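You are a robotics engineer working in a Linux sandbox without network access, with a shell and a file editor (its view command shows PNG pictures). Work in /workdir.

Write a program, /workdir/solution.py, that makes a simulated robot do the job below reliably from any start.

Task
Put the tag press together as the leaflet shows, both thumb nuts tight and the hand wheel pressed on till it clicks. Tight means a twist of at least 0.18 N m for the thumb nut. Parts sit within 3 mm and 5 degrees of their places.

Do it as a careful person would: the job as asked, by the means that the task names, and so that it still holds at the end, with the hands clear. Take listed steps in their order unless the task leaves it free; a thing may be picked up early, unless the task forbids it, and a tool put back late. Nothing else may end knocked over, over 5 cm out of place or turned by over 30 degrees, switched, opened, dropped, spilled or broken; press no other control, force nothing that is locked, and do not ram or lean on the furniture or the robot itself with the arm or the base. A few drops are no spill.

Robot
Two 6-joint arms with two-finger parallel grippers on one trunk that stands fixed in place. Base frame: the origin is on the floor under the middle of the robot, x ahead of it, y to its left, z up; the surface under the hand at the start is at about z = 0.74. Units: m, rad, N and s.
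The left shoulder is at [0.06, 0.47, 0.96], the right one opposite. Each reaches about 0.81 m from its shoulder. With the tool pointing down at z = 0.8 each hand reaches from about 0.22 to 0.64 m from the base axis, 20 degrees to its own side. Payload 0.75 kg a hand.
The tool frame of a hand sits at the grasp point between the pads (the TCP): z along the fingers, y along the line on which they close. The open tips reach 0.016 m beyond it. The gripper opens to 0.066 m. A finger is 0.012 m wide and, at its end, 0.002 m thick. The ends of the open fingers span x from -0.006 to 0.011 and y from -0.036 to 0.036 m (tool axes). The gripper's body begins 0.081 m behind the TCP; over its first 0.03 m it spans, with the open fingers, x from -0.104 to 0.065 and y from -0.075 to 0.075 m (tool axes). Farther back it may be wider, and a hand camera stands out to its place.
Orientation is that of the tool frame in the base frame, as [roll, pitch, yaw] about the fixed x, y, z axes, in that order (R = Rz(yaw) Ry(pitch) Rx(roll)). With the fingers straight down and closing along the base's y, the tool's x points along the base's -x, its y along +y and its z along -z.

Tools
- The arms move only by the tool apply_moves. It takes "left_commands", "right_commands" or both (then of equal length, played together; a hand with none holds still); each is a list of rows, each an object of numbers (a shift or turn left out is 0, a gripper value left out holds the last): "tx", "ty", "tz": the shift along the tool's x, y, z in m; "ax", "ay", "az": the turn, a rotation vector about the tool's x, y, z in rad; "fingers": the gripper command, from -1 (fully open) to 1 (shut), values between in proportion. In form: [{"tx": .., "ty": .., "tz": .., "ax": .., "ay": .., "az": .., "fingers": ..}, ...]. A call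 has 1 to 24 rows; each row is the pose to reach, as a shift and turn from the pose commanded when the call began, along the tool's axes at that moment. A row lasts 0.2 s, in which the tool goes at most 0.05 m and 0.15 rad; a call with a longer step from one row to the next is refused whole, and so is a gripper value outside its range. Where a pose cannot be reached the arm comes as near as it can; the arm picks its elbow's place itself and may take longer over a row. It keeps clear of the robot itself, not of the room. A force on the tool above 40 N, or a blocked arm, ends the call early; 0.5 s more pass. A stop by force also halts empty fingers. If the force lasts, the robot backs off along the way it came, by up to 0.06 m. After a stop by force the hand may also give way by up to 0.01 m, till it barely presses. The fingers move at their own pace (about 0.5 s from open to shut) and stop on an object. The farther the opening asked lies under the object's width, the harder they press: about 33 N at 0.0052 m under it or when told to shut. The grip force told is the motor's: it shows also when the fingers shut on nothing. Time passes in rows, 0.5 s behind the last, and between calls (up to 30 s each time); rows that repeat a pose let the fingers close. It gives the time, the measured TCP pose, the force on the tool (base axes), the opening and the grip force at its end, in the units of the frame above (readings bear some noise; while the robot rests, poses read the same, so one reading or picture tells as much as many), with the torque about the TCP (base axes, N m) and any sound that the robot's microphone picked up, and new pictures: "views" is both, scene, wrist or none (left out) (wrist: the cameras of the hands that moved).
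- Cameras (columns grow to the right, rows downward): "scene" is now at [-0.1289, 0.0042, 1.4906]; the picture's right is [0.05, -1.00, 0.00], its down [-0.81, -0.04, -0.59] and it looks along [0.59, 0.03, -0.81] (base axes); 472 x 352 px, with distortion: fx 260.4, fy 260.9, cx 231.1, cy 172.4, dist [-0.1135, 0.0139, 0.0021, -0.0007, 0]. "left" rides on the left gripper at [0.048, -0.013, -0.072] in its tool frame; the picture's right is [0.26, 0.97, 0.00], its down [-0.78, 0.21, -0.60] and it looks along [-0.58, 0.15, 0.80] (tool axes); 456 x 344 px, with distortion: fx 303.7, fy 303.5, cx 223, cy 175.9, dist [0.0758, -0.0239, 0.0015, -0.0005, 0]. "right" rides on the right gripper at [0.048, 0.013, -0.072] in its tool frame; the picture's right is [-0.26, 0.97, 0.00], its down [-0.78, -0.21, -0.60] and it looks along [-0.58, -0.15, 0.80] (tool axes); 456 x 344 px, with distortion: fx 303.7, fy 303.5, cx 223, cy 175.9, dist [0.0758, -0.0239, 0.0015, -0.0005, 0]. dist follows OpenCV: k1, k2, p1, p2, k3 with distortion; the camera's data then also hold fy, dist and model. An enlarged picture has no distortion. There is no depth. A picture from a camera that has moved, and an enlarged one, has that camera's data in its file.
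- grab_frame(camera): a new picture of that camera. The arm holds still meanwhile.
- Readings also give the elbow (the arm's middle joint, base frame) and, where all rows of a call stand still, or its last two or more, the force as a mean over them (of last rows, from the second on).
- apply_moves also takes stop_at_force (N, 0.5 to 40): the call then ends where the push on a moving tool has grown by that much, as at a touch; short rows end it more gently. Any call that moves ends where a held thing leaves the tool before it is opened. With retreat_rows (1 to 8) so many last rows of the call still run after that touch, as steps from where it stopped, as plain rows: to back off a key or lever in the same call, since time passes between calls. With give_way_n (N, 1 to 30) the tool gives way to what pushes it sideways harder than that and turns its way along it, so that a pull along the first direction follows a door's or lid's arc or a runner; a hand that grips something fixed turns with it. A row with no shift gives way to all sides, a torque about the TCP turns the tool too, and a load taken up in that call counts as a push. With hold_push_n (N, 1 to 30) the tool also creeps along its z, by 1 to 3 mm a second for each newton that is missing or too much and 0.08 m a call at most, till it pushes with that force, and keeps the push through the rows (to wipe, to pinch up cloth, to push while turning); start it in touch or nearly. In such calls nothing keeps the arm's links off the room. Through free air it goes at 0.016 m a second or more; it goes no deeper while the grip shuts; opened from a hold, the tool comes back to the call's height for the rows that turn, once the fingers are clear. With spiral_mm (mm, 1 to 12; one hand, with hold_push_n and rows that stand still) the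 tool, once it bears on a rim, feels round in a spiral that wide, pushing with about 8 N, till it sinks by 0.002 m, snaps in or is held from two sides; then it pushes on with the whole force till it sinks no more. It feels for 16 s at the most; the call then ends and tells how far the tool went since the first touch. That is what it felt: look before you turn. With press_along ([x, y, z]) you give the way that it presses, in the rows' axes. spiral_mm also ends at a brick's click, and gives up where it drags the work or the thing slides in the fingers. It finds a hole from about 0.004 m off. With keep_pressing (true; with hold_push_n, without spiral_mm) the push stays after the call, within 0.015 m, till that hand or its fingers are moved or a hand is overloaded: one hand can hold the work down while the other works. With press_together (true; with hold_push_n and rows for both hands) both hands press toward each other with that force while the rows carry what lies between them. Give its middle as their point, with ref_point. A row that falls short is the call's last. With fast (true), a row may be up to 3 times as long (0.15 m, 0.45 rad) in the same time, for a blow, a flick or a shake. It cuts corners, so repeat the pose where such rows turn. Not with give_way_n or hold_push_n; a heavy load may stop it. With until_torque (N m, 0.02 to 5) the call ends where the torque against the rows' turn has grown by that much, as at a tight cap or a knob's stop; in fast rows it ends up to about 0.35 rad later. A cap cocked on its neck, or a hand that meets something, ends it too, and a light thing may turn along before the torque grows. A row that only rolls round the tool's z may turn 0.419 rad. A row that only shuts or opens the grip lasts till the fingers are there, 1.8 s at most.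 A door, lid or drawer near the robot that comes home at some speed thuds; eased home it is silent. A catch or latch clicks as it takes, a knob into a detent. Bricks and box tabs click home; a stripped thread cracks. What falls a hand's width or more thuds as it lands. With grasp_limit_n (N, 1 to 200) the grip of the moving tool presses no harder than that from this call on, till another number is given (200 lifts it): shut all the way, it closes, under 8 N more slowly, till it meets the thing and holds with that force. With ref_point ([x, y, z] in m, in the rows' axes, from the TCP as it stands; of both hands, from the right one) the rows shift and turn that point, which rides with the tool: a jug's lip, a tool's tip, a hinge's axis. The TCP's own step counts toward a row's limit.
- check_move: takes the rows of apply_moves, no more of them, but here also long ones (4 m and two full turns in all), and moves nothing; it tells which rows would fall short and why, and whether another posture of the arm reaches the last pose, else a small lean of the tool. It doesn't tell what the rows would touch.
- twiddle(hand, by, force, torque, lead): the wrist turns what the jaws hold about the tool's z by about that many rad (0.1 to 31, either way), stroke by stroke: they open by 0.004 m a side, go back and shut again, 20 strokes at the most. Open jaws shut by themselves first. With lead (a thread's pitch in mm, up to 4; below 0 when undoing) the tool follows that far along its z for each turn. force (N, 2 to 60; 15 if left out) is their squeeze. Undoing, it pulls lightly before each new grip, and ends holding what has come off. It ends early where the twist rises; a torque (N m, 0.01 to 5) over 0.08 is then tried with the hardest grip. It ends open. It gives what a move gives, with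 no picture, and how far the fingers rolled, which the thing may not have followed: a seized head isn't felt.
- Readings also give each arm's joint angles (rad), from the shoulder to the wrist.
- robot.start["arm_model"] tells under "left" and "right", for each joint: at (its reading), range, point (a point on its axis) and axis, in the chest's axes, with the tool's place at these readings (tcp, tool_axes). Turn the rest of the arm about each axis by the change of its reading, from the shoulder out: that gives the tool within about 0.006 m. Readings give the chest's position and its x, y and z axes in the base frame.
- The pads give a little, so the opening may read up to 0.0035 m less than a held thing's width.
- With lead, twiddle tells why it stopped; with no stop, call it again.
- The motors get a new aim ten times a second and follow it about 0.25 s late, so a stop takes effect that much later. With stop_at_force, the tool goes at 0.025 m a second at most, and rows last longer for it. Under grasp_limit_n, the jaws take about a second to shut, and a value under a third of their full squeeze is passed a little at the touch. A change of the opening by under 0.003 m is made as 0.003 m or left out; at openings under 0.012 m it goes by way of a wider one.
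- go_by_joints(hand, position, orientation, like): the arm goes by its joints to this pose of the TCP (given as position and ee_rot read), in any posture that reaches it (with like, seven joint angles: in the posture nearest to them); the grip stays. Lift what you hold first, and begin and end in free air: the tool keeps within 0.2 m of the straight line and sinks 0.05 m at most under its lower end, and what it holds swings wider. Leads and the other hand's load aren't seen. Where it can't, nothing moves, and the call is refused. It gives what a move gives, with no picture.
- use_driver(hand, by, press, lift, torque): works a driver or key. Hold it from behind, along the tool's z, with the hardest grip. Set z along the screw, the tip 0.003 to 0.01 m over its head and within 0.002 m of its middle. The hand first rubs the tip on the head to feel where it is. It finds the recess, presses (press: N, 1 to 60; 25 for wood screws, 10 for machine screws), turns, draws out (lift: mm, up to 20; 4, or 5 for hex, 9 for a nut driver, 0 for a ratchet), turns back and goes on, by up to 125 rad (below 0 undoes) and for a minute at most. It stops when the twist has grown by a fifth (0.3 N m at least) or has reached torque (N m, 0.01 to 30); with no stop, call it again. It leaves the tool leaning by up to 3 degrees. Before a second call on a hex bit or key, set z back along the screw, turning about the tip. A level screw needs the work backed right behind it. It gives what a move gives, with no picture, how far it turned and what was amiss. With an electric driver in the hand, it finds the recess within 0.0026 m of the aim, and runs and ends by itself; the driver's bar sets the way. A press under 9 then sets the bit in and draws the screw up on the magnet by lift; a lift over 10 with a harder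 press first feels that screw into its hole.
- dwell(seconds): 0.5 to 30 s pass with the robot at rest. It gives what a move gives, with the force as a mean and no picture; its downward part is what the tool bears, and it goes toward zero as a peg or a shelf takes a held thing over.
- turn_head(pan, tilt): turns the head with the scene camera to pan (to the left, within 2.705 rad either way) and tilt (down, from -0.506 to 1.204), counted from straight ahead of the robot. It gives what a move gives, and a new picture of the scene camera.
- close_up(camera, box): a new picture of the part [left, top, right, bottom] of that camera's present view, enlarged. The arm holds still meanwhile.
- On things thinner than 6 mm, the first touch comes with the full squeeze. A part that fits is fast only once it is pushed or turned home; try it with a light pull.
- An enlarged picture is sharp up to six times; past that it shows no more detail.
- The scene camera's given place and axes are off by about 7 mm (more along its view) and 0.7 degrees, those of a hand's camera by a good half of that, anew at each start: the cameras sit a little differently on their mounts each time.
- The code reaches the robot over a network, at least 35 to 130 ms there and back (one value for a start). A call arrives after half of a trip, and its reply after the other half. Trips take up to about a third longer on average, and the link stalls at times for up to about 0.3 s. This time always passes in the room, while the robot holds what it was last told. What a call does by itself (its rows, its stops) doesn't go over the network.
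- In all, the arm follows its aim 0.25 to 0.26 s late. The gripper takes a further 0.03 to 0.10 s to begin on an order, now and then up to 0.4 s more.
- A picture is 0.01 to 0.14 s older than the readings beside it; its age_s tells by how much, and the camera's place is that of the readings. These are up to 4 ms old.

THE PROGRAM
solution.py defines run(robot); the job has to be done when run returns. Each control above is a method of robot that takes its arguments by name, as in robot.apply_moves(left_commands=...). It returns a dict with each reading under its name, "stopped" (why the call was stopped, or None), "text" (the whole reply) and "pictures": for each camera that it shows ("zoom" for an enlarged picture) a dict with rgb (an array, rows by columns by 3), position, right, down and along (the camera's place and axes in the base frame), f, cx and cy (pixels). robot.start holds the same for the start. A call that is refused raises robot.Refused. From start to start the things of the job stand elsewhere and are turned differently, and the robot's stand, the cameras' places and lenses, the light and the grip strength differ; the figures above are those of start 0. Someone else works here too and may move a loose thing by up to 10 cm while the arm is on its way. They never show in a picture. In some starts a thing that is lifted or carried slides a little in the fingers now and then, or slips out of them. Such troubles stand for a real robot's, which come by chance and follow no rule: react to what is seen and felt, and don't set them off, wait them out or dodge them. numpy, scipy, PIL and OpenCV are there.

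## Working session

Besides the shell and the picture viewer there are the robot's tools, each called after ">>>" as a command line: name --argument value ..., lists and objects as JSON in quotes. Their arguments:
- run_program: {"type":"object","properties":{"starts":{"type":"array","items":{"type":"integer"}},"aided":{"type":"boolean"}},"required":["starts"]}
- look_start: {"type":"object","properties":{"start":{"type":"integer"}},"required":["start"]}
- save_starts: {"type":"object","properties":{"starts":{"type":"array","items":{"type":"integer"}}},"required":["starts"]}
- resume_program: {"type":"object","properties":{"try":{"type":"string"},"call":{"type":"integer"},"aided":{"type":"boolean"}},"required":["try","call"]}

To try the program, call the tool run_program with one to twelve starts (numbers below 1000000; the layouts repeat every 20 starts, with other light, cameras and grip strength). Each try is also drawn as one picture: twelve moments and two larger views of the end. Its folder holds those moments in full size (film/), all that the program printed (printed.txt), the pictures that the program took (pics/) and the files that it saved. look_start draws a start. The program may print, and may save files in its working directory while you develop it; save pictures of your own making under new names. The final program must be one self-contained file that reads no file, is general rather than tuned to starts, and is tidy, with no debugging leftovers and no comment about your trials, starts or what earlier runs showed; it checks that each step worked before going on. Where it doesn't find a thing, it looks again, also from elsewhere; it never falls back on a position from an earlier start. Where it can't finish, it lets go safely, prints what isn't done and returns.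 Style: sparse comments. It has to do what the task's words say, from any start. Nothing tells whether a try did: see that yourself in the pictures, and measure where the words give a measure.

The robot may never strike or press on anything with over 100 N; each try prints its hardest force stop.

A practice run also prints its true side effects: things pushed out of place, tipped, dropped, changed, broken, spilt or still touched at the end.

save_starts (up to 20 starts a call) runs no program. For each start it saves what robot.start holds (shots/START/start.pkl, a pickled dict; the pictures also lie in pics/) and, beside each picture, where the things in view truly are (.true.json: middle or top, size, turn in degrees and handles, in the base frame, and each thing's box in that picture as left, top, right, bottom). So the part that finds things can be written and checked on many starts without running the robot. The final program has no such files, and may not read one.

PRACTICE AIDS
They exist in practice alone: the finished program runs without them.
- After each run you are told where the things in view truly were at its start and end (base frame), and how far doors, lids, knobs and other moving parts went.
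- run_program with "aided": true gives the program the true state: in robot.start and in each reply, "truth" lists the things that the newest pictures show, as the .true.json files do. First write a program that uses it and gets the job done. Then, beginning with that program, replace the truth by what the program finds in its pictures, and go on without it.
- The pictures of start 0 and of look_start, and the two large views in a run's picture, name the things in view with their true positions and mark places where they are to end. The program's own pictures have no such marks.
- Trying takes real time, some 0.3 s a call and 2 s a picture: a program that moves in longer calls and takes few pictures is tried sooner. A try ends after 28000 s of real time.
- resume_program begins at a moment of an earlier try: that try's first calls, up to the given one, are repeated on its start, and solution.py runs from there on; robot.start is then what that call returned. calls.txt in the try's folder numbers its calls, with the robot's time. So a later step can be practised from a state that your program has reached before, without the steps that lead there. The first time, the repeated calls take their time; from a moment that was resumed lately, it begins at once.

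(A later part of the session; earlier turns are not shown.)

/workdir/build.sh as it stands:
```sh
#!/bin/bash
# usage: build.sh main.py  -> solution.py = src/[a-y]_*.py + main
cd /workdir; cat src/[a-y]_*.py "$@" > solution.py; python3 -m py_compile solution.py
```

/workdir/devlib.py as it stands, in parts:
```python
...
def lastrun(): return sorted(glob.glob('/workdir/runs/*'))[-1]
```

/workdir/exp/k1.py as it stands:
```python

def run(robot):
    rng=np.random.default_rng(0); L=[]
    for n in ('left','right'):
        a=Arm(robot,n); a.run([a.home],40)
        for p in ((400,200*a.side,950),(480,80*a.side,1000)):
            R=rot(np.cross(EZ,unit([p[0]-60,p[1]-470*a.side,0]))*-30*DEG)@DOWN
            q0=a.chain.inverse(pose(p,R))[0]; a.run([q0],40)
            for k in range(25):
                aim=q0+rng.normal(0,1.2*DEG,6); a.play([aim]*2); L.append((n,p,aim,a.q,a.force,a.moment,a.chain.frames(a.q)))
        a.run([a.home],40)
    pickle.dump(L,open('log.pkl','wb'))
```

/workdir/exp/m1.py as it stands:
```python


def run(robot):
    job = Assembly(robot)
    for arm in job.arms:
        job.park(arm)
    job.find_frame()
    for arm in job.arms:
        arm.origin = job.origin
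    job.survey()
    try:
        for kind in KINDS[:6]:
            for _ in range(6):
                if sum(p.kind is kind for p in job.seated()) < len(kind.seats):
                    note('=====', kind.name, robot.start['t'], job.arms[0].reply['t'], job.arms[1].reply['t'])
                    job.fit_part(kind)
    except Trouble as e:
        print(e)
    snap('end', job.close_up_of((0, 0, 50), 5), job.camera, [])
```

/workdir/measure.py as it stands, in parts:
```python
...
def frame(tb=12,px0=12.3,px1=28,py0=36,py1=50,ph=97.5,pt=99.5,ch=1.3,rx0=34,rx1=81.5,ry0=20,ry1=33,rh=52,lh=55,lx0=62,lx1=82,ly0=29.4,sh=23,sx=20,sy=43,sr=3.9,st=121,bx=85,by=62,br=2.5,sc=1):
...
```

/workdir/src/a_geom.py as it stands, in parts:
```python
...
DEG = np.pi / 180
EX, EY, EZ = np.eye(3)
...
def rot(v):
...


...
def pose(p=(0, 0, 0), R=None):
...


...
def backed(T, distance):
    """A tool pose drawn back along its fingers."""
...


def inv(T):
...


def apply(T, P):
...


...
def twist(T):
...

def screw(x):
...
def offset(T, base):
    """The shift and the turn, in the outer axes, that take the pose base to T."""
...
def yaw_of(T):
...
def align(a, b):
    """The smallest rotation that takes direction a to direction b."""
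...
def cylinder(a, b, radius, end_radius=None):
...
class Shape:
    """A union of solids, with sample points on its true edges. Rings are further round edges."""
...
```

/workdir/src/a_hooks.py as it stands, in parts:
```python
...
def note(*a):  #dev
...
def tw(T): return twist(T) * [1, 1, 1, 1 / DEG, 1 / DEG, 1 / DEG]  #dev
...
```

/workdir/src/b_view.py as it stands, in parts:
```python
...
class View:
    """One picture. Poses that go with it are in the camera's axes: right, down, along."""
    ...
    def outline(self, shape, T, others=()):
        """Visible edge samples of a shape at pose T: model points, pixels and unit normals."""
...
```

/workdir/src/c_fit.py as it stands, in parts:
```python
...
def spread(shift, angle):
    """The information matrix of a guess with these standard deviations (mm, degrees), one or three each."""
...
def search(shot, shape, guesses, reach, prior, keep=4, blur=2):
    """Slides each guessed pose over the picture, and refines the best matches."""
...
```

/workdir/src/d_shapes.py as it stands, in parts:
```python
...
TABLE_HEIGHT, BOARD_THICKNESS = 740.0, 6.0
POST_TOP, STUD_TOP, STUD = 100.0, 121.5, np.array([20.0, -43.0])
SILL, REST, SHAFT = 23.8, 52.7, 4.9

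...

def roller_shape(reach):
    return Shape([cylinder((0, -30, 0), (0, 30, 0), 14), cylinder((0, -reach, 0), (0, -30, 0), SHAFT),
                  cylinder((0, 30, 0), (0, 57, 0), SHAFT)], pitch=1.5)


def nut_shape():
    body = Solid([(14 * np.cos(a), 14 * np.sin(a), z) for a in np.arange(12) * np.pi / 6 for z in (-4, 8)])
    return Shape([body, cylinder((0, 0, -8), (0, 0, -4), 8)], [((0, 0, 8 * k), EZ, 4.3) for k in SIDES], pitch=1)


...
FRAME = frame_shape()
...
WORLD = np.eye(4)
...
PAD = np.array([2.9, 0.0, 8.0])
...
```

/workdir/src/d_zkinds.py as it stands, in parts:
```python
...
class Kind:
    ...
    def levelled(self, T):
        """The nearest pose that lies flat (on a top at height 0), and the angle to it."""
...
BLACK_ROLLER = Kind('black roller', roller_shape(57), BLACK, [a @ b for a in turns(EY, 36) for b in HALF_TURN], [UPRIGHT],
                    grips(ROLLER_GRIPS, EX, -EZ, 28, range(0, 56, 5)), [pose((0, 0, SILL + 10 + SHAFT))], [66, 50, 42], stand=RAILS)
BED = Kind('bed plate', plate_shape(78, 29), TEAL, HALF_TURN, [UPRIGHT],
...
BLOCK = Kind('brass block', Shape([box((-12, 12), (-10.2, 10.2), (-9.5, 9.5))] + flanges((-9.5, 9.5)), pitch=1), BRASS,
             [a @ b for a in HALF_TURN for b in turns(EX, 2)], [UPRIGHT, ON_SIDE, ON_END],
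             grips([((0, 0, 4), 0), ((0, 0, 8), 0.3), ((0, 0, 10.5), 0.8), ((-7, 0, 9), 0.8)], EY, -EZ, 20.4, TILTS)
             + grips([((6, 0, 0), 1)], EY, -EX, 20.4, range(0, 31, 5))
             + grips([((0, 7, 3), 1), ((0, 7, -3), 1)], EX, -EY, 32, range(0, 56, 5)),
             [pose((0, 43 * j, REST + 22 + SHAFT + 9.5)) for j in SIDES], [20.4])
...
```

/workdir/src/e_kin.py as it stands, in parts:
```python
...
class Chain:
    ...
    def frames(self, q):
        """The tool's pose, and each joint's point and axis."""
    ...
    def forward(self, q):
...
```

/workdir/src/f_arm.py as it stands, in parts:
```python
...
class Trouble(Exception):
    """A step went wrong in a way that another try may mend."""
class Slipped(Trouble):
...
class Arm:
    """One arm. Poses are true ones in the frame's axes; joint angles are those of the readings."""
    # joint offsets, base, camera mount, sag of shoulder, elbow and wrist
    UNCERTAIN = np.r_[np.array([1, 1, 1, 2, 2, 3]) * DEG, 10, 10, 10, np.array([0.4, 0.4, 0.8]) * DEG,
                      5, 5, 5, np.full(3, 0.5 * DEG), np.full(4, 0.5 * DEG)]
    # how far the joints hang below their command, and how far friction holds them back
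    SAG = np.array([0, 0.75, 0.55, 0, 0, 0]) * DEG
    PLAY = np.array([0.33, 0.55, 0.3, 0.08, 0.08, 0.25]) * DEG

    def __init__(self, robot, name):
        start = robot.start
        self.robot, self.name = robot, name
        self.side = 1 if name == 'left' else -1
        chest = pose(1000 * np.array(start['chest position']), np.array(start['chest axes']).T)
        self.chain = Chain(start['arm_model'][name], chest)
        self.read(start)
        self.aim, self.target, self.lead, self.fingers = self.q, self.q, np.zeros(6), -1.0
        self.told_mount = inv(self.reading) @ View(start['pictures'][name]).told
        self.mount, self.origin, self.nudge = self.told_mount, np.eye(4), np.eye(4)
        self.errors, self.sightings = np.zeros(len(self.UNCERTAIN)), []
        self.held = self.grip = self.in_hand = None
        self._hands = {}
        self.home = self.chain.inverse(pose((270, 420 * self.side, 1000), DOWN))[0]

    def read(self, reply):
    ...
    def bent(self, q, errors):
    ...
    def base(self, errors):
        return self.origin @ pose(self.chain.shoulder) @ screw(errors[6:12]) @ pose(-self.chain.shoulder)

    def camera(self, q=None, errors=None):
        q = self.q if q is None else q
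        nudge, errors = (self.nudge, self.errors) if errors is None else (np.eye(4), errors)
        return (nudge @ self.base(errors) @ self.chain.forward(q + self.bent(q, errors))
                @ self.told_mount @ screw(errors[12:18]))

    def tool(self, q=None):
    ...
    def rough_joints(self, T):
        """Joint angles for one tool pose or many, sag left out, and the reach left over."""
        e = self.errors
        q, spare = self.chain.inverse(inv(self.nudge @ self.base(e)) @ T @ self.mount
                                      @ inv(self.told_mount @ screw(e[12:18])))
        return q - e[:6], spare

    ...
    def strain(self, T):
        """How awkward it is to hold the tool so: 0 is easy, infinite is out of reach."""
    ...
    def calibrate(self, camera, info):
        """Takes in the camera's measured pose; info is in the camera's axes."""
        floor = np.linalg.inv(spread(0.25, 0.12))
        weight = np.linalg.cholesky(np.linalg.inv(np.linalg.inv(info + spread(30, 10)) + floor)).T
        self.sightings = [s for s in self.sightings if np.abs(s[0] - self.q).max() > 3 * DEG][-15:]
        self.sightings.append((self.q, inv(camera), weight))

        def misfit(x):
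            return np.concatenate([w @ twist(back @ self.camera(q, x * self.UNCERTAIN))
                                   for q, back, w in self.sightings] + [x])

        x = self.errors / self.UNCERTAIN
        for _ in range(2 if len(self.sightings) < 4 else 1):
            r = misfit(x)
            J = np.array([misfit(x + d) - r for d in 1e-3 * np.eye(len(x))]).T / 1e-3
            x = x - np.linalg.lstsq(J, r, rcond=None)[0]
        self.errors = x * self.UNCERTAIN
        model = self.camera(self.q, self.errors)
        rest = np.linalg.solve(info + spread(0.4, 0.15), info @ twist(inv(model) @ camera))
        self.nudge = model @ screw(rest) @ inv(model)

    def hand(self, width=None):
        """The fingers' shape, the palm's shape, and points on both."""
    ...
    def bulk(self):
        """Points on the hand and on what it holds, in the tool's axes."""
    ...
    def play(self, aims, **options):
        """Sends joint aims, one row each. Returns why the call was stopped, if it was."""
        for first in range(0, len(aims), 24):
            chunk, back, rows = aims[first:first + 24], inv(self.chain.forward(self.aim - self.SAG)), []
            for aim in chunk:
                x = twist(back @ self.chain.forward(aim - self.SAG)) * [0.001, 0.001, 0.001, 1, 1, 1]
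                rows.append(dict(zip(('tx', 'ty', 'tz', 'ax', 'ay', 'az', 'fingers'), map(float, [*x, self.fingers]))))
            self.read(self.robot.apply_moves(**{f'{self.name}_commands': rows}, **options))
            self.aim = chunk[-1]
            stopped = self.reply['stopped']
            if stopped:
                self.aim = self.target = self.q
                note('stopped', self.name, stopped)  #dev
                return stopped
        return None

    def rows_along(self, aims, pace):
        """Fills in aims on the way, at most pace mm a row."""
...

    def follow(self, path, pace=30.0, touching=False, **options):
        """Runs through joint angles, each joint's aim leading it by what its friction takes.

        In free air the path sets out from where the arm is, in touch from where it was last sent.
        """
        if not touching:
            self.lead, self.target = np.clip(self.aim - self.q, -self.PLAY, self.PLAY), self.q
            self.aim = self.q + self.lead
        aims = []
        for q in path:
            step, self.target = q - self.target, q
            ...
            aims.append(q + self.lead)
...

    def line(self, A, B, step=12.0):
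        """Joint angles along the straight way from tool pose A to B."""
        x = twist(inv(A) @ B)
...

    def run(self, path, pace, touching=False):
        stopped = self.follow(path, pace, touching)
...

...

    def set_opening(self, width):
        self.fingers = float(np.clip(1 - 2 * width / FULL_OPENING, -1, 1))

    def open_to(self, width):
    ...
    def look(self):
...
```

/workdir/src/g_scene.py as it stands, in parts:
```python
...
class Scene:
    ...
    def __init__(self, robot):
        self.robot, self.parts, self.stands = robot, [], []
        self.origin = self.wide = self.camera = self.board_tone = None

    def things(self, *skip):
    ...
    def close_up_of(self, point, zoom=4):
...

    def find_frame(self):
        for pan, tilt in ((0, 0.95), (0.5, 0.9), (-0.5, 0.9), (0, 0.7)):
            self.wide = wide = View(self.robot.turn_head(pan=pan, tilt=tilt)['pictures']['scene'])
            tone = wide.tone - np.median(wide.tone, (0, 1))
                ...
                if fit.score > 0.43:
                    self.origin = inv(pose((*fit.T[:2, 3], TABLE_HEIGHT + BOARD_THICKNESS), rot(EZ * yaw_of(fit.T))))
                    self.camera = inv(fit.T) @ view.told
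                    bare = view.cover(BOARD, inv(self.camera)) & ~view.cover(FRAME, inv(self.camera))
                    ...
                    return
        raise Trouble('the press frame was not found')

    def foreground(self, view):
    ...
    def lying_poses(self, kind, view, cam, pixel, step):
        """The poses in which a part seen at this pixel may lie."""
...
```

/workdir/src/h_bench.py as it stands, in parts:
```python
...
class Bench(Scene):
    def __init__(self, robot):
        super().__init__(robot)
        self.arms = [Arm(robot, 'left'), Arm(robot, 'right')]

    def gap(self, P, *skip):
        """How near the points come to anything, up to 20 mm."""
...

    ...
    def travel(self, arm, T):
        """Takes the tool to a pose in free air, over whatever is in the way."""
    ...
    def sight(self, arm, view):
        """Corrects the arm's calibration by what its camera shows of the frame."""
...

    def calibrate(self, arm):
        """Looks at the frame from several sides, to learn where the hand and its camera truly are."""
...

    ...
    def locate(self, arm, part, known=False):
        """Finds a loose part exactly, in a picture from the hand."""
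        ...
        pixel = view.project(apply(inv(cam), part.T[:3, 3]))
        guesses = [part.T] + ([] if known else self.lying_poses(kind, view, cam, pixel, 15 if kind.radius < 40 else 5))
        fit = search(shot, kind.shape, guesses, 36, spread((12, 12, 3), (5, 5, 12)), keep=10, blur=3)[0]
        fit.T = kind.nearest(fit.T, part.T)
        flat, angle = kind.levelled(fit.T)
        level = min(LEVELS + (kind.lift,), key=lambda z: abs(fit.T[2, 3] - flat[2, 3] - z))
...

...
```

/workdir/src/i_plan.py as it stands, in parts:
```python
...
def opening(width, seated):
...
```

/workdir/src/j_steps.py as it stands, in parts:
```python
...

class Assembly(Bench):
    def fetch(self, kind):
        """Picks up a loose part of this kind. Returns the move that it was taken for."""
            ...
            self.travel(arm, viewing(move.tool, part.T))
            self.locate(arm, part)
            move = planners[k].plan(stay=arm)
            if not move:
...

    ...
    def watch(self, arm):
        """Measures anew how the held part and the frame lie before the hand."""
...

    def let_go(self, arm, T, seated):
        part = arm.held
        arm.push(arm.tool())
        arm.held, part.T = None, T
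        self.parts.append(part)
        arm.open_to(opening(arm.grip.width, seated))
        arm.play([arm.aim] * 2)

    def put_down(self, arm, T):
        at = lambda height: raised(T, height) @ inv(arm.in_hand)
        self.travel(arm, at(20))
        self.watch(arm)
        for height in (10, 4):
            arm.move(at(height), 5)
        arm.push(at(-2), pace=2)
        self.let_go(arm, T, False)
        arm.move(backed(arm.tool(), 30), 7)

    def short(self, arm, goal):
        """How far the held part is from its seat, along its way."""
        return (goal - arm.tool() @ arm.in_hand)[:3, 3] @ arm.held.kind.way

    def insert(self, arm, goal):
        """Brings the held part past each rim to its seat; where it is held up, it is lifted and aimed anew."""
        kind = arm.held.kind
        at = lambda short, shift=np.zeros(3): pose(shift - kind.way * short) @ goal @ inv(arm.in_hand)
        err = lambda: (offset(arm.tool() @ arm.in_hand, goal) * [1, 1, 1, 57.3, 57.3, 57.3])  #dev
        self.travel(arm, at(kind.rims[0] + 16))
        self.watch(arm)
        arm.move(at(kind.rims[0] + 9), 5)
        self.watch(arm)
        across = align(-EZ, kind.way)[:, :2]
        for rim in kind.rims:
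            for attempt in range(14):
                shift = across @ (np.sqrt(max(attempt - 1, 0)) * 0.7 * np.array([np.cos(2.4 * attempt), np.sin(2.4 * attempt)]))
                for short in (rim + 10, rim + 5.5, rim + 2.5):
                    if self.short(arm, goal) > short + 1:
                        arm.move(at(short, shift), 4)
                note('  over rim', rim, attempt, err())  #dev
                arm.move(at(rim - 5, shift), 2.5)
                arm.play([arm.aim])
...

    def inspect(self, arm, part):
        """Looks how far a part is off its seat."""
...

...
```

>>> run_program --starts '[22]'

```text
start 22: the program crashed; ended at 49 s after 44 calls; force stops 0; side effects: none; picture: runs/013_start22/film.png
truly, at the start (base frame, m): forked bearing middle [0.356, 0.051, 0.772], turned 178.0 degrees; brass pressure block middle [0.305, -0.271, 0.755], turned 177.0 degrees; forked bearing middle [0.347, 0.176, 0.772], turned -148.0 degrees; brass pressure block middle [0.33, -0.224, 0.755], turned -73.0 degrees; black roller middle [0.415, 0.115, 0.76], turned 0.0 degrees; steel roller middle [0.475, 0.104, 0.76], turned 1.0 degrees; press bed plate middle [0.54, 0.122, 0.76], turned 0.0 degrees; press bridge middle [0.538, -0.22, 0.76], turned -90.0 degrees; thumb nut middle [0.316, -0.033, 0.754], turned 29.0 degrees; thumb nut middle [0.435, -0.237, 0.754], turned -8.0 degrees; hand wheel middle [0.347, -0.337, 0.76], turned 80.0 degrees; tag press frame middle [0.45, -0.06, 0.807], turned -90.0 degrees; tag press board middle [0.44, -0.06, 0.748], turned -90.0 degrees
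truly, at the end (base frame, m): forked bearing middle [0.356, 0.051, 0.772], turned 178.0 degrees; brass pressure block middle [0.305, -0.271, 0.755], turned 177.0 degrees; forked bearing middle [0.347, 0.176, 0.772], turned -148.0 degrees; brass pressure block middle [0.33, -0.224, 0.755], turned -73.0 degrees; black roller middle [0.415, 0.115, 0.76], turned 0.0 degrees; steel roller middle [0.475, 0.104, 0.76], turned 1.0 degrees; press bed plate middle [0.54, 0.122, 0.76], turned 0.0 degrees; press bridge middle [0.538, -0.22, 0.76], turned -90.0 degrees; thumb nut middle [0.316, -0.033, 0.754], turned 29.0 degrees; thumb nut middle [0.435, -0.237, 0.754], turned -8.0 degrees; hand wheel middle [0.347, -0.337, 0.76], turned 80.0 degrees; tag press frame middle [0.45, -0.06, 0.807], turned -90.0 degrees; tag press board middle [0.44, -0.06, 0.748], turned -90.0 degrees; tag press leaflet middle [0.73, -0.065, 0.873], turned -84.0 degrees; tea towel middle [0.643, 0.377, 0.762], its own corners [[0.779, 0.391, 0.741], [0.659, 0.439, 0.741], [0.516, 0.293, 0.741], [0.623, 0.43, 0.77]], 20% lying open
Traceback (most recent call last):
  File "solution.py", line 1500, in run
    aim=q0+rng.normal(0,1.2*DEG,6); a.play([aim]*2); L.append((n,p,aim,a.q,a.force,a.moment,a.chain.frames(a.q)))
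                                    ~~~~~~^^^^^^^^^
  File "solution.py", line 823, in play
    self.read(self.robot.apply_moves(**{f'{self.name}_commands': rows}, **options))
              ~~~~~~~~~~~~~~~~~~~~~~^^^^^^^^^^^^^^^^^^^^^^^^^^^^^^^^^^^^^^^^^^^^^^
Refused: row 1 steps farther than a row can; nothing moved
```

```bash
cd /workdir && cat > t3.py <<'E'
from devlib import *
L=pickle.load(open(lastrun()+'/log.pkl','rb'))
for b in range(4):
    X=[];Y=[]
    for n,p,aim,q,F,M,(T,pts,ax) in L[25*b:25*b+25]:
        J=np.c_[np.cross(ax,T[:3,3]-pts)/1000,ax]
        X.append(aim-q); Y.append(-J@np.r_[F,M])
    X=np.array(X);Y=np.array(Y)
    k=[np.polyfit(X[:,j],Y[:,j],1) for j in range(6)]
    print(n,p,'K',np.array([a[0] for a in k]),'zero lag deg',np.array([-a[1]/a[0] for a in k])/DEG,'res',np.array([np.std(Y[:,j]-np.polyval(k[j],X[:,j])) for j in range(6)]),'range',Y.min(0),Y.max(0))
E
python3 t3.py
```

```text
Traceback (most recent call last):
  File "/workdir/t3.py", line 2, in <module>
    L=pickle.load(open(lastrun()+'/log.pkl','rb'))
                  ~~~~^^^^^^^^^^^^^^^^^^^^^^^^^^^
FileNotFoundError: [Errno 2] No such file or directory: '/workdir/runs/013_start22/log.pkl'
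```

```bash
cd /workdir && sed -i 's/a.play(\[aim\]\*2)/a.play(a.rows_along([aim],30)+[aim])/' exp/k1.py && ./build.sh exp/k1.py
```

```text
(no output)
```

>>> run_program --starts '[2]'

```text
start 2: the program ran to its end; ended at 126 s after 108 calls; force stops 0; side effects: none; picture: runs/014_start2/film.png
truly, at the start (base frame, m): forked bearing middle [0.356, 0.051, 0.772], turned 178.0 degrees; brass pressure block middle [0.305, -0.271, 0.755], turned 177.0 degrees; forked bearing middle [0.347, 0.176, 0.772], turned -148.0 degrees; brass pressure block middle [0.33, -0.224, 0.755], turned -72.0 degrees; black roller middle [0.415, 0.115, 0.76], turned 0.0 degrees; steel roller middle [0.475, 0.105, 0.76], turned 1.0 degrees; press bed plate middle [0.54, 0.122, 0.76], turned 0.0 degrees; press bridge middle [0.538, -0.22, 0.76], turned -90.0 degrees; thumb nut middle [0.316, -0.033, 0.754], turned 29.0 degrees; thumb nut middle [0.435, -0.237, 0.754], turned -8.0 degrees; hand wheel middle [0.347, -0.337, 0.76], turned 80.0 degrees; tag press frame middle [0.45, -0.06, 0.807], turned -90.0 degrees; tag press board middle [0.44, -0.06, 0.748], turned -90.0 degrees; tea towel middle [0.643, 0.377, 0.762], its own corners [[0.779, 0.391, 0.741], [0.659, 0.439, 0.741], [0.516, 0.293, 0.741], [0.623, 0.431, 0.77]], 20% lying open; tag press leaflet middle [0.73, -0.064, 0.873], turned -84.0 degrees
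truly, at the end (base frame, m): forked bearing middle [0.356, 0.051, 0.772], turned 178.0 degrees; brass pressure block middle [0.305, -0.271, 0.755], turned 177.0 degrees; forked bearing middle [0.347, 0.176, 0.772], turned -148.0 degrees; brass pressure block middle [0.33, -0.224, 0.755], turned -72.0 degrees; black roller middle [0.415, 0.115, 0.76], turned 0.0 degrees; steel roller middle [0.475, 0.105, 0.76], turned 1.0 degrees; press bed plate middle [0.54, 0.122, 0.76], turned 0.0 degrees; press bridge middle [0.538, -0.22, 0.76], turned -90.0 degrees; thumb nut middle [0.316, -0.033, 0.754], turned 29.0 degrees; thumb nut middle [0.435, -0.237, 0.754], turned -8.0 degrees; hand wheel middle [0.347, -0.337, 0.76], turned 80.0 degrees; tea towel middle [0.643, 0.377, 0.762], its own corners [[0.779, 0.391, 0.741], [0.659, 0.439, 0.741], [0.516, 0.293, 0.741], [0.623, 0.431, 0.77]], 20% lying open
```

```bash
cd /workdir && python3 t3.py
```

```text
left (400, 200, 950) K [ 33.47  54.23 217.65  12.32  33.54   1.12] zero lag deg [-0.1   0.5   0.07  0.33  0.16 -0.02] res [0.27 0.79 0.97 0.11 0.97 0.1 ] range [-0.59 -2.31 -2.81 -0.23 -1.42 -0.17] [0.54 1.58 2.42 0.17 1.38 0.17]
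left (480, 80, 1000) K [ 44.49  66.96 112.27   7.35  79.73  10.05] zero lag deg [-0.08  0.38  0.05  0.16  0.45 -0.12] res [0.28 1.07 1.77 0.13 1.29 0.08] range [-0.57 -3.02 -3.62 -0.27 -2.31 -0.16] [0.6  1.96 3.24 0.21 2.33 0.15]
right (400, -200, 950) K [ 40.31  44.73 179.23   0.32  13.99   5.08] zero lag deg [-0.07  0.49 -0.32  2.91 -0.09  0.25] res [0.24 0.75 1.15 0.11 0.98 0.06] range [-0.5  -2.22 -3.08 -0.23 -1.59 -0.14] [0.68 1.04 2.72 0.2  1.6  0.09]
right (480, -80, 1000) K [ 44.52  65.28 208.89  -8.02   7.83   8.62] zero lag deg [-0.12 -0.06 -0.05  0.26 -0.95  0.2 ] res [0.24 1.14 1.38 0.12 1.36 0.06] range [-0.65 -3.27 -3.31 -0.19 -2.14 -0.14] [0.64 1.79 3.04 0.24 2.34 0.13]
```

```bash
cd /workdir && python3 - <<'E'
p='src/f_arm.py'; s=open(p).read()
old=s[s.index("    def follow(self, path"):s.index("    def line(self")]
new='''    def wind_up(self, force, point):
        """How far the aims must lead the joints for a point in the hand to push with this force."""
        T, points, axes = self.chain.frames(self.q)
        return np.cross(axes, apply(T, point) - points) @ (force @ self.origin[:3, :3]) / 1000 / self.STIFFNESS

    def aims_for(self, path, force=None):
        """Aims for a path of joint angles, each joint led by what its friction takes.

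        Without a force the hand counts as free, and what it is off its aim by is put down to sag.
        """
        lead, last, aims = np.clip(self.aim - self.load - self.q, -self.PLAY, self.PLAY), self.q, []
        if force is None:
            self.aim, self.load = self.q + lead + self.load, 0
        else:
            self.load = self.wind_up(force, self.in_hand[:3, 3] if self.held else PAD)
        for q in path:
            lead, last = np.where(np.abs(q - last) > 0.08 * DEG, np.sign(q - last) * self.PLAY, lead), q
            aims.append(q + lead + self.load)
        return aims

'''
s=s.replace(old,new)
s=s.replace("self.aim, self.target, self.lead, self.fingers = self.q, self.q, np.zeros(6), -1.0","self.aim, self.load, self.fingers = self.q, 0, -1.0")
s=s.replace("                self.aim = self.target = self.q\n","                self.aim, self.load = self.q, 0\n")
old=s[s.index("    def run(self, path"):s.index("    def set_opening")]
new='''    def run(self, path, pace, force=None):
        stopped = self.play(self.rows_along(self.aims_for(path, force), pace))
        if self.held and (self.width < self.grip.width - 6 or stopped and 'left' in stopped):
            raise Slipped(f'the {self.held.kind.name} slipped out of the fingers')
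        if stopped:
            raise Trouble(f'the {self.name} arm was stopped: {stopped}')

    def move(self, T, pace=13.0, force=None):
        self.run(self.line(self.tool(), T), pace, force)

    def ease(self):
        """Stops pushing."""
        self.load = 0
        self.play(self.rows_along([self.q], 10))

'''
s=s.replace(old,new)
s=s.replace('''0.08, 0.08, 0.25]) * DEG
''','''0.08, 0.08, 0.25]) * DEG
    STIFFNESS = np.array([43, 265, 227, 10, 37, 10.4])
''')
s=s.replace("return self.origin @ pose(self.chain.shoulder) @ screw","return pose(self.chain.shoulder) @ screw")
s=s.replace('''    def camera(self, q=None, errors=None):
        q = self.q if q is None else q
        nudge, errors = (self.nudge, self.errors) if errors is None else (np.eye(4), errors)
        return (nudge @ self.base(errors) @ self.chain.forward(q + self.bent(q, errors))
                @ self.told_mount @ screw(errors[12:18]))
''','''    def model(self, q, errors):
        """The camera's pose in the robot's base frame."""
        return self.base(errors) @ self.chain.forward(q + self.bent(q, errors)) @ self.told_mount @ screw(errors[12:18])

    def camera(self, q=None):
        return self.origin @ self.nudge @ self.model(self.q if q is None else q, self.errors)
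''')
s=s.replace("inv(self.nudge @ self.base(e))","inv(self.origin @ self.nudge @ self.base(e))")
s=s.replace("        floor = np.linalg.inv(spread(0.25, 0.12))\n","        camera, floor = inv(self.origin) @ camera, np.linalg.inv(spread(0.25, 0.12))\n")
s=s.replace("back @ self.camera(q, x * self.UNCERTAIN)","back @ self.model(q, x * self.UNCERTAIN)").replace("model = self.camera(self.q, self.errors)","model = self.model(self.q, self.errors)")
open(p,'w').write(s)

p='src/d_shapes.py'; s=open(p).read()
old=s[s.index("def roller_shape"):s.index("def nut_shape")]
s=s.replace(old,'''def roller_shape(reach):
    return Shape([cylinder((0, -31.7, 0), (0, 31.7, 0), 14), cylinder((0, 0.3 - reach, 0), (0, -31.7, 0), SHAFT),
                  cylinder((0, 31.7, 0), (0, 56.7, 0), SHAFT)], pitch=1.5)


''')
s=s.replace("SILL, REST, SHAFT = 23.8, 52.7, 4.9","SILL, REST, SHAFT = 24.0, 53.0, 5.0")
open(p,'w').write(s)
p='src/d_zkinds.py'; s=open(p).read()
s=s.replace("[66, 50, 42], stand","[66, 51, 42, 9], stand").replace("[20.4])","[20.5, 9])")
open(p,'w').write(s)

p='src/h_bench.py'; s=open(p).read()
s=s.replace('''    def gap(self, P, *skip):''','''    def set_origin(self, origin):
        self.origin = origin
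        for arm in self.arms:
            arm.origin = origin

    def track_frame(self):
        """Takes note if the board has slid."""
        view = self.close_up_of((0, 0, 40))
        shot = view, self.camera, [(s, T, 0.6) for s, T in self.things()[1:]]
        fit = search(shot, FRAME, [WORLD], 24, spread((15, 15, 0.05), (0.02, 0.02, 4)), keep=2)[0]
        note('track', fit.score, fit.count, tw(fit.T))  #dev
        if fit.score > 0.4 and np.linalg.norm(twist(fit.T) * [1, 1, 0, 0, 0, 100]) > 0.8:
            back = inv(pose((*fit.T[:2, 3], 0), rot(EZ * yaw_of(fit.T))))
            self.camera = back @ self.camera
            self.set_origin(back @ self.origin)

    def gap(self, P, *skip):''')
s=s.replace('''    def calibrate(self, arm):''','''    def sight_near(self, arm, T):
        """Corrects the calibration from the nearest place to this pose where the frame shows past the held part."""
        view, P, best = View(self.robot.start['pictures'][arm.name]), arm.bulk(), (-np.inf, None)
        around = [(arm.hand()[0], inv(arm.mount), 1.5), (arm.held.kind.shape, inv(arm.mount) @ arm.in_hand, 1.0)]
        shifts = [(x, y, z) for x in range(-75, 76, 25) for y in range(-75, 76, 25) for z in (5, 35)]
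        for shift in sorted(shifts, key=np.linalg.norm):
            U, far = pose(shift) @ T, np.linalg.norm(shift) * 2.5
            if 260 - far < best[0]:
                break
            if arm.strain(U) < 4 and self.gap(apply(U, P)) > 10:
                back = inv(U @ arm.mount)
                seen = view.outline(FRAME, back, around + [(s, back @ W, 0.6) for s, W in self.things()[1:]])[0]
                if min(len(seen), 260) - far > best[0]:
                    best = min(len(seen), 260) - far, U
        if best[1] is not None:
            self.travel(arm, best[1])
            self.sight(arm, arm.look())

    def calibrate(self, arm):''')
old=s[s.index("        guesses = [part.T] + ([] if known"):s.index("        flat, angle = kind.levelled(fit.T)")]
new='''        prior = spread((12, 12, 3), (5, 5, 12))
        fit = search(shot, kind.shape, [part.T], 36, prior, blur=3)[0]
        guesses = [] if known else self.lying_poses(kind, view, cam, pixel, 15 if kind.radius < 40 else 5)
        if guesses:
            other = search(shot, kind.shape, guesses, 36, prior, keep=10, blur=3)[0]
            other.T = kind.nearest(other.T, part.T)
            alike = np.linalg.norm(offset(other.T, part.T)[3:]) < 60 * DEG
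            note('  locate', fit.score, fit.count, 'other', other.score, other.count, alike)  #dev
            fit = other if other.score > fit.score + (0 if alike else 0.1) else fit
'''
s=s.replace(old,new)
open(p,'w').write(s)
p='src/g_scene.py'; s=open(p).read()
s=s.replace("self.origin = inv(pose((*fit.T[:2, 3], TABLE_HEIGHT + BOARD_THICKNESS), rot(EZ * yaw_of(fit.T))))\n","level = pose((*fit.T[:2, 3], TABLE_HEIGHT + BOARD_THICKNESS), rot(EZ * yaw_of(fit.T)))\n")
s=s.replace("                    return\n        raise Trouble('the press frame","                    return inv(level)\n        raise Trouble('the press frame")
s=s.replace("    def find_frame(self):\n","    def find_frame(self):\n        \"\"\"Places the scene camera by the frame. Returns the pose of the robot's base.\"\"\"\n")
s=s.replace("self.origin = self.wide = self.camera","self.wide = self.camera")
open(p,'w').write(s)
p='src/h_bench.py'; s=open(p).read()
s=s.replace("        self.arms = [Arm(robot, 'left'), Arm(robot, 'right')]\n","        self.arms, self.origin = [Arm(robot, 'left'), Arm(robot, 'right')], None\n")
open(p,'w').write(s)

p='src/j_steps.py'; s=open(p).read()
old=s[s.index("    def let_go(self"):s.index("    def inspect(self")]
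new='''    def let_go(self, arm, T, seated):
        part = arm.held
        arm.ease()
        arm.held, part.T = None, T
        self.parts.append(part)
        arm.open_to(opening(arm.grip.width, seated))
        arm.play([arm.aim] * 2)

    def put_down(self, arm, T):
        self.travel(arm, carried(arm, T, 20 * EZ))
        self.watch(arm)
        self.feed(arm, T, -EZ, [0], 1.5)
        self.let_go(arm, T, False)
        arm.move(backed(arm.tool(), 30), 7)

    def feed(self, arm, goal, way, rims, most, shift=0):
        """Takes the held part along its way, slowly at the rims, till something holds it up."""
        force, kind = 0.0, arm.held.kind
        while (short := distance(arm, goal, way)) > -4:
            step = np.clip(short - 3 - max(rim for rim in rims + [-99] if rim < short + 3), 3, 11)
            # a brass block has to pass the end of the steel roller
            outward = 1.5 * np.sign(goal[1, 3]) * EY if kind is BLOCK and len(rims) > 1 and short < 16 else 0
            arm.move(carried(arm, goal, shift - way * (short - step)), 4, force * way + outward)
            note('    feed', force, offset(arm.tool() @ arm.in_hand, goal) * [1, 1, 1, 57.3, 57.3, 57.3], arm.force)  #dev
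            if short - distance(arm, goal, way) > 0.7:
                force = 0.0
            elif force < most:
                force += 1.5
            else:
                break
        return distance(arm, goal, way)

    def insert(self, arm, goal):
        """Brings the held part to its seat; where it is held up, it is lifted and aimed anew."""
        kind = arm.held.kind
        way, across = kind.way, align(-EZ, kind.way)[:, :2]
        self.sight_near(arm, carried(arm, goal, -way * (kind.rims[0] + 14)))
        self.travel(arm, carried(arm, goal, -way * (kind.rims[0] + 11)))
        self.watch(arm)
        misses, nearest, shift = 0, np.inf, 0
        while (short := self.feed(arm, goal, way, kind.rims + [0], 3, shift)) > 1.7:
            misses, nearest = (0, short) if short < nearest - 3 else (misses + 1, nearest)
            if misses > 12:
                raise Trouble(f'the {kind.name} does not go in')
            arm.ease()
            note('  held up', short, misses)  #dev
            if misses % 3 == 0:
                self.watch(arm)
            shift = across @ (0.7 * np.sqrt(misses) * np.array([np.cos(2.4 * misses), np.sin(2.4 * misses)]))
            arm.move(carried(arm, goal, shift - way * (short + 5)), 4, 0 * way)
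        self.watch(arm)
        note('  home', offset(arm.tool() @ arm.in_hand, goal) * [1, 1, 1, 57.3, 57.3, 57.3])  #dev

'''
s=s.replace(old,new)
s=s.replace('''class Assembly(Bench):
''','''def carried(arm, goal, shift):
    """The tool pose that has the held part at its goal, but for a shift."""
    return pose(shift) @ goal @ inv(arm.in_hand)


def distance(arm, goal, way):
    return (goal - arm.tool() @ arm.in_hand)[:3, 3] @ way


class Assembly(Bench):
''')
s=s.replace('''            self.locate(arm, part)
            move = planners''','''            self.track_frame()
            self.locate(arm, part)
            move = planners''')
open(p,'w').write(s)
p='exp/m1.py'; s=open(p).read()
s=s.replace('''    job.find_frame()
    for arm in job.arms:
        arm.origin = job.origin
''','''    job.set_origin(job.find_frame())
''')
open(p,'w').write(s)
E
./build.sh exp/m1.py
```

```text
(no output)
```

>>> run_program --starts '[4]'

```text
start 4: the program ran to its end; ended at 432 s after 376 calls; force stops 0; side effects: none; picture: runs/015_start4/film.png
truly, at the start (base frame, m): forked bearing middle [0.349, 0.288, 0.772], turned 71.0 degrees; brass pressure block middle [0.522, -0.224, 0.755], turned -96.0 degrees; forked bearing middle [0.349, 0.131, 0.772], turned 94.0 degrees; brass pressure block middle [0.399, -0.225, 0.755], turned 161.0 degrees; black roller middle [0.415, 0.215, 0.76], turned 0.0 degrees; steel roller middle [0.475, 0.204, 0.76], turned 1.0 degrees; press bed plate middle [0.54, 0.222, 0.76], turned 0.0 degrees; press bridge middle [0.538, -0.12, 0.76], turned -90.0 degrees; thumb nut middle [0.464, -0.16, 0.754], turned -47.0 degrees; thumb nut middle [0.385, -0.132, 0.754], turned -127.0 degrees; hand wheel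 middle [0.315, 0.033, 0.76], turned 44.0 degrees; tag press frame middle [0.45, 0.04, 0.807], turned -90.0 degrees; tag press board middle [0.44, 0.04, 0.748], turned -90.0 degrees; tag press leaflet middle [0.727, 0.013, 0.873], turned -93.0 degrees
truly, at the end (base frame, m): forked bearing middle [0.45, -0.004, 0.796], turned -90.0 degrees; brass pressure block middle [0.522, -0.224, 0.755], turned -96.0 degrees; forked bearing middle [0.45, 0.083, 0.796], turned -90.0 degrees; brass pressure block middle [0.399, -0.225, 0.755], turned 161.0 degrees; black roller middle [0.45, 0.039, 0.785], turned -180.0 degrees; steel roller middle [0.475, 0.204, 0.76], turned 2.0 degrees; press bed plate middle [0.453, 0.039, 0.803], turned 90.0 degrees; press bridge middle [0.538, -0.12, 0.76], turned -90.0 degrees; thumb nut middle [0.464, -0.16, 0.754], turned -47.0 degrees; thumb nut middle [0.385, -0.132, 0.754], turned -127.0 degrees; hand wheel middle [0.315, 0.032, 0.76], turned 44.0 degrees; tag press frame middle [0.45, 0.04, 0.807], turned -90.0 degrees; tag press board middle [0.44, 0.04, 0.748], turned -90.0 degrees; tea towel middle [0.643, 0.477, 0.762], its own corners [[0.779, 0.491, 0.741], [0.659, 0.539, 0.741], [0.516, 0.393, 0.741], [0.623, 0.53, 0.77]], 20% lying open; tag press leaflet middle [0.727, 0.013, 0.873], turned -93.0 degrees
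the fingers missed the steel roller
```

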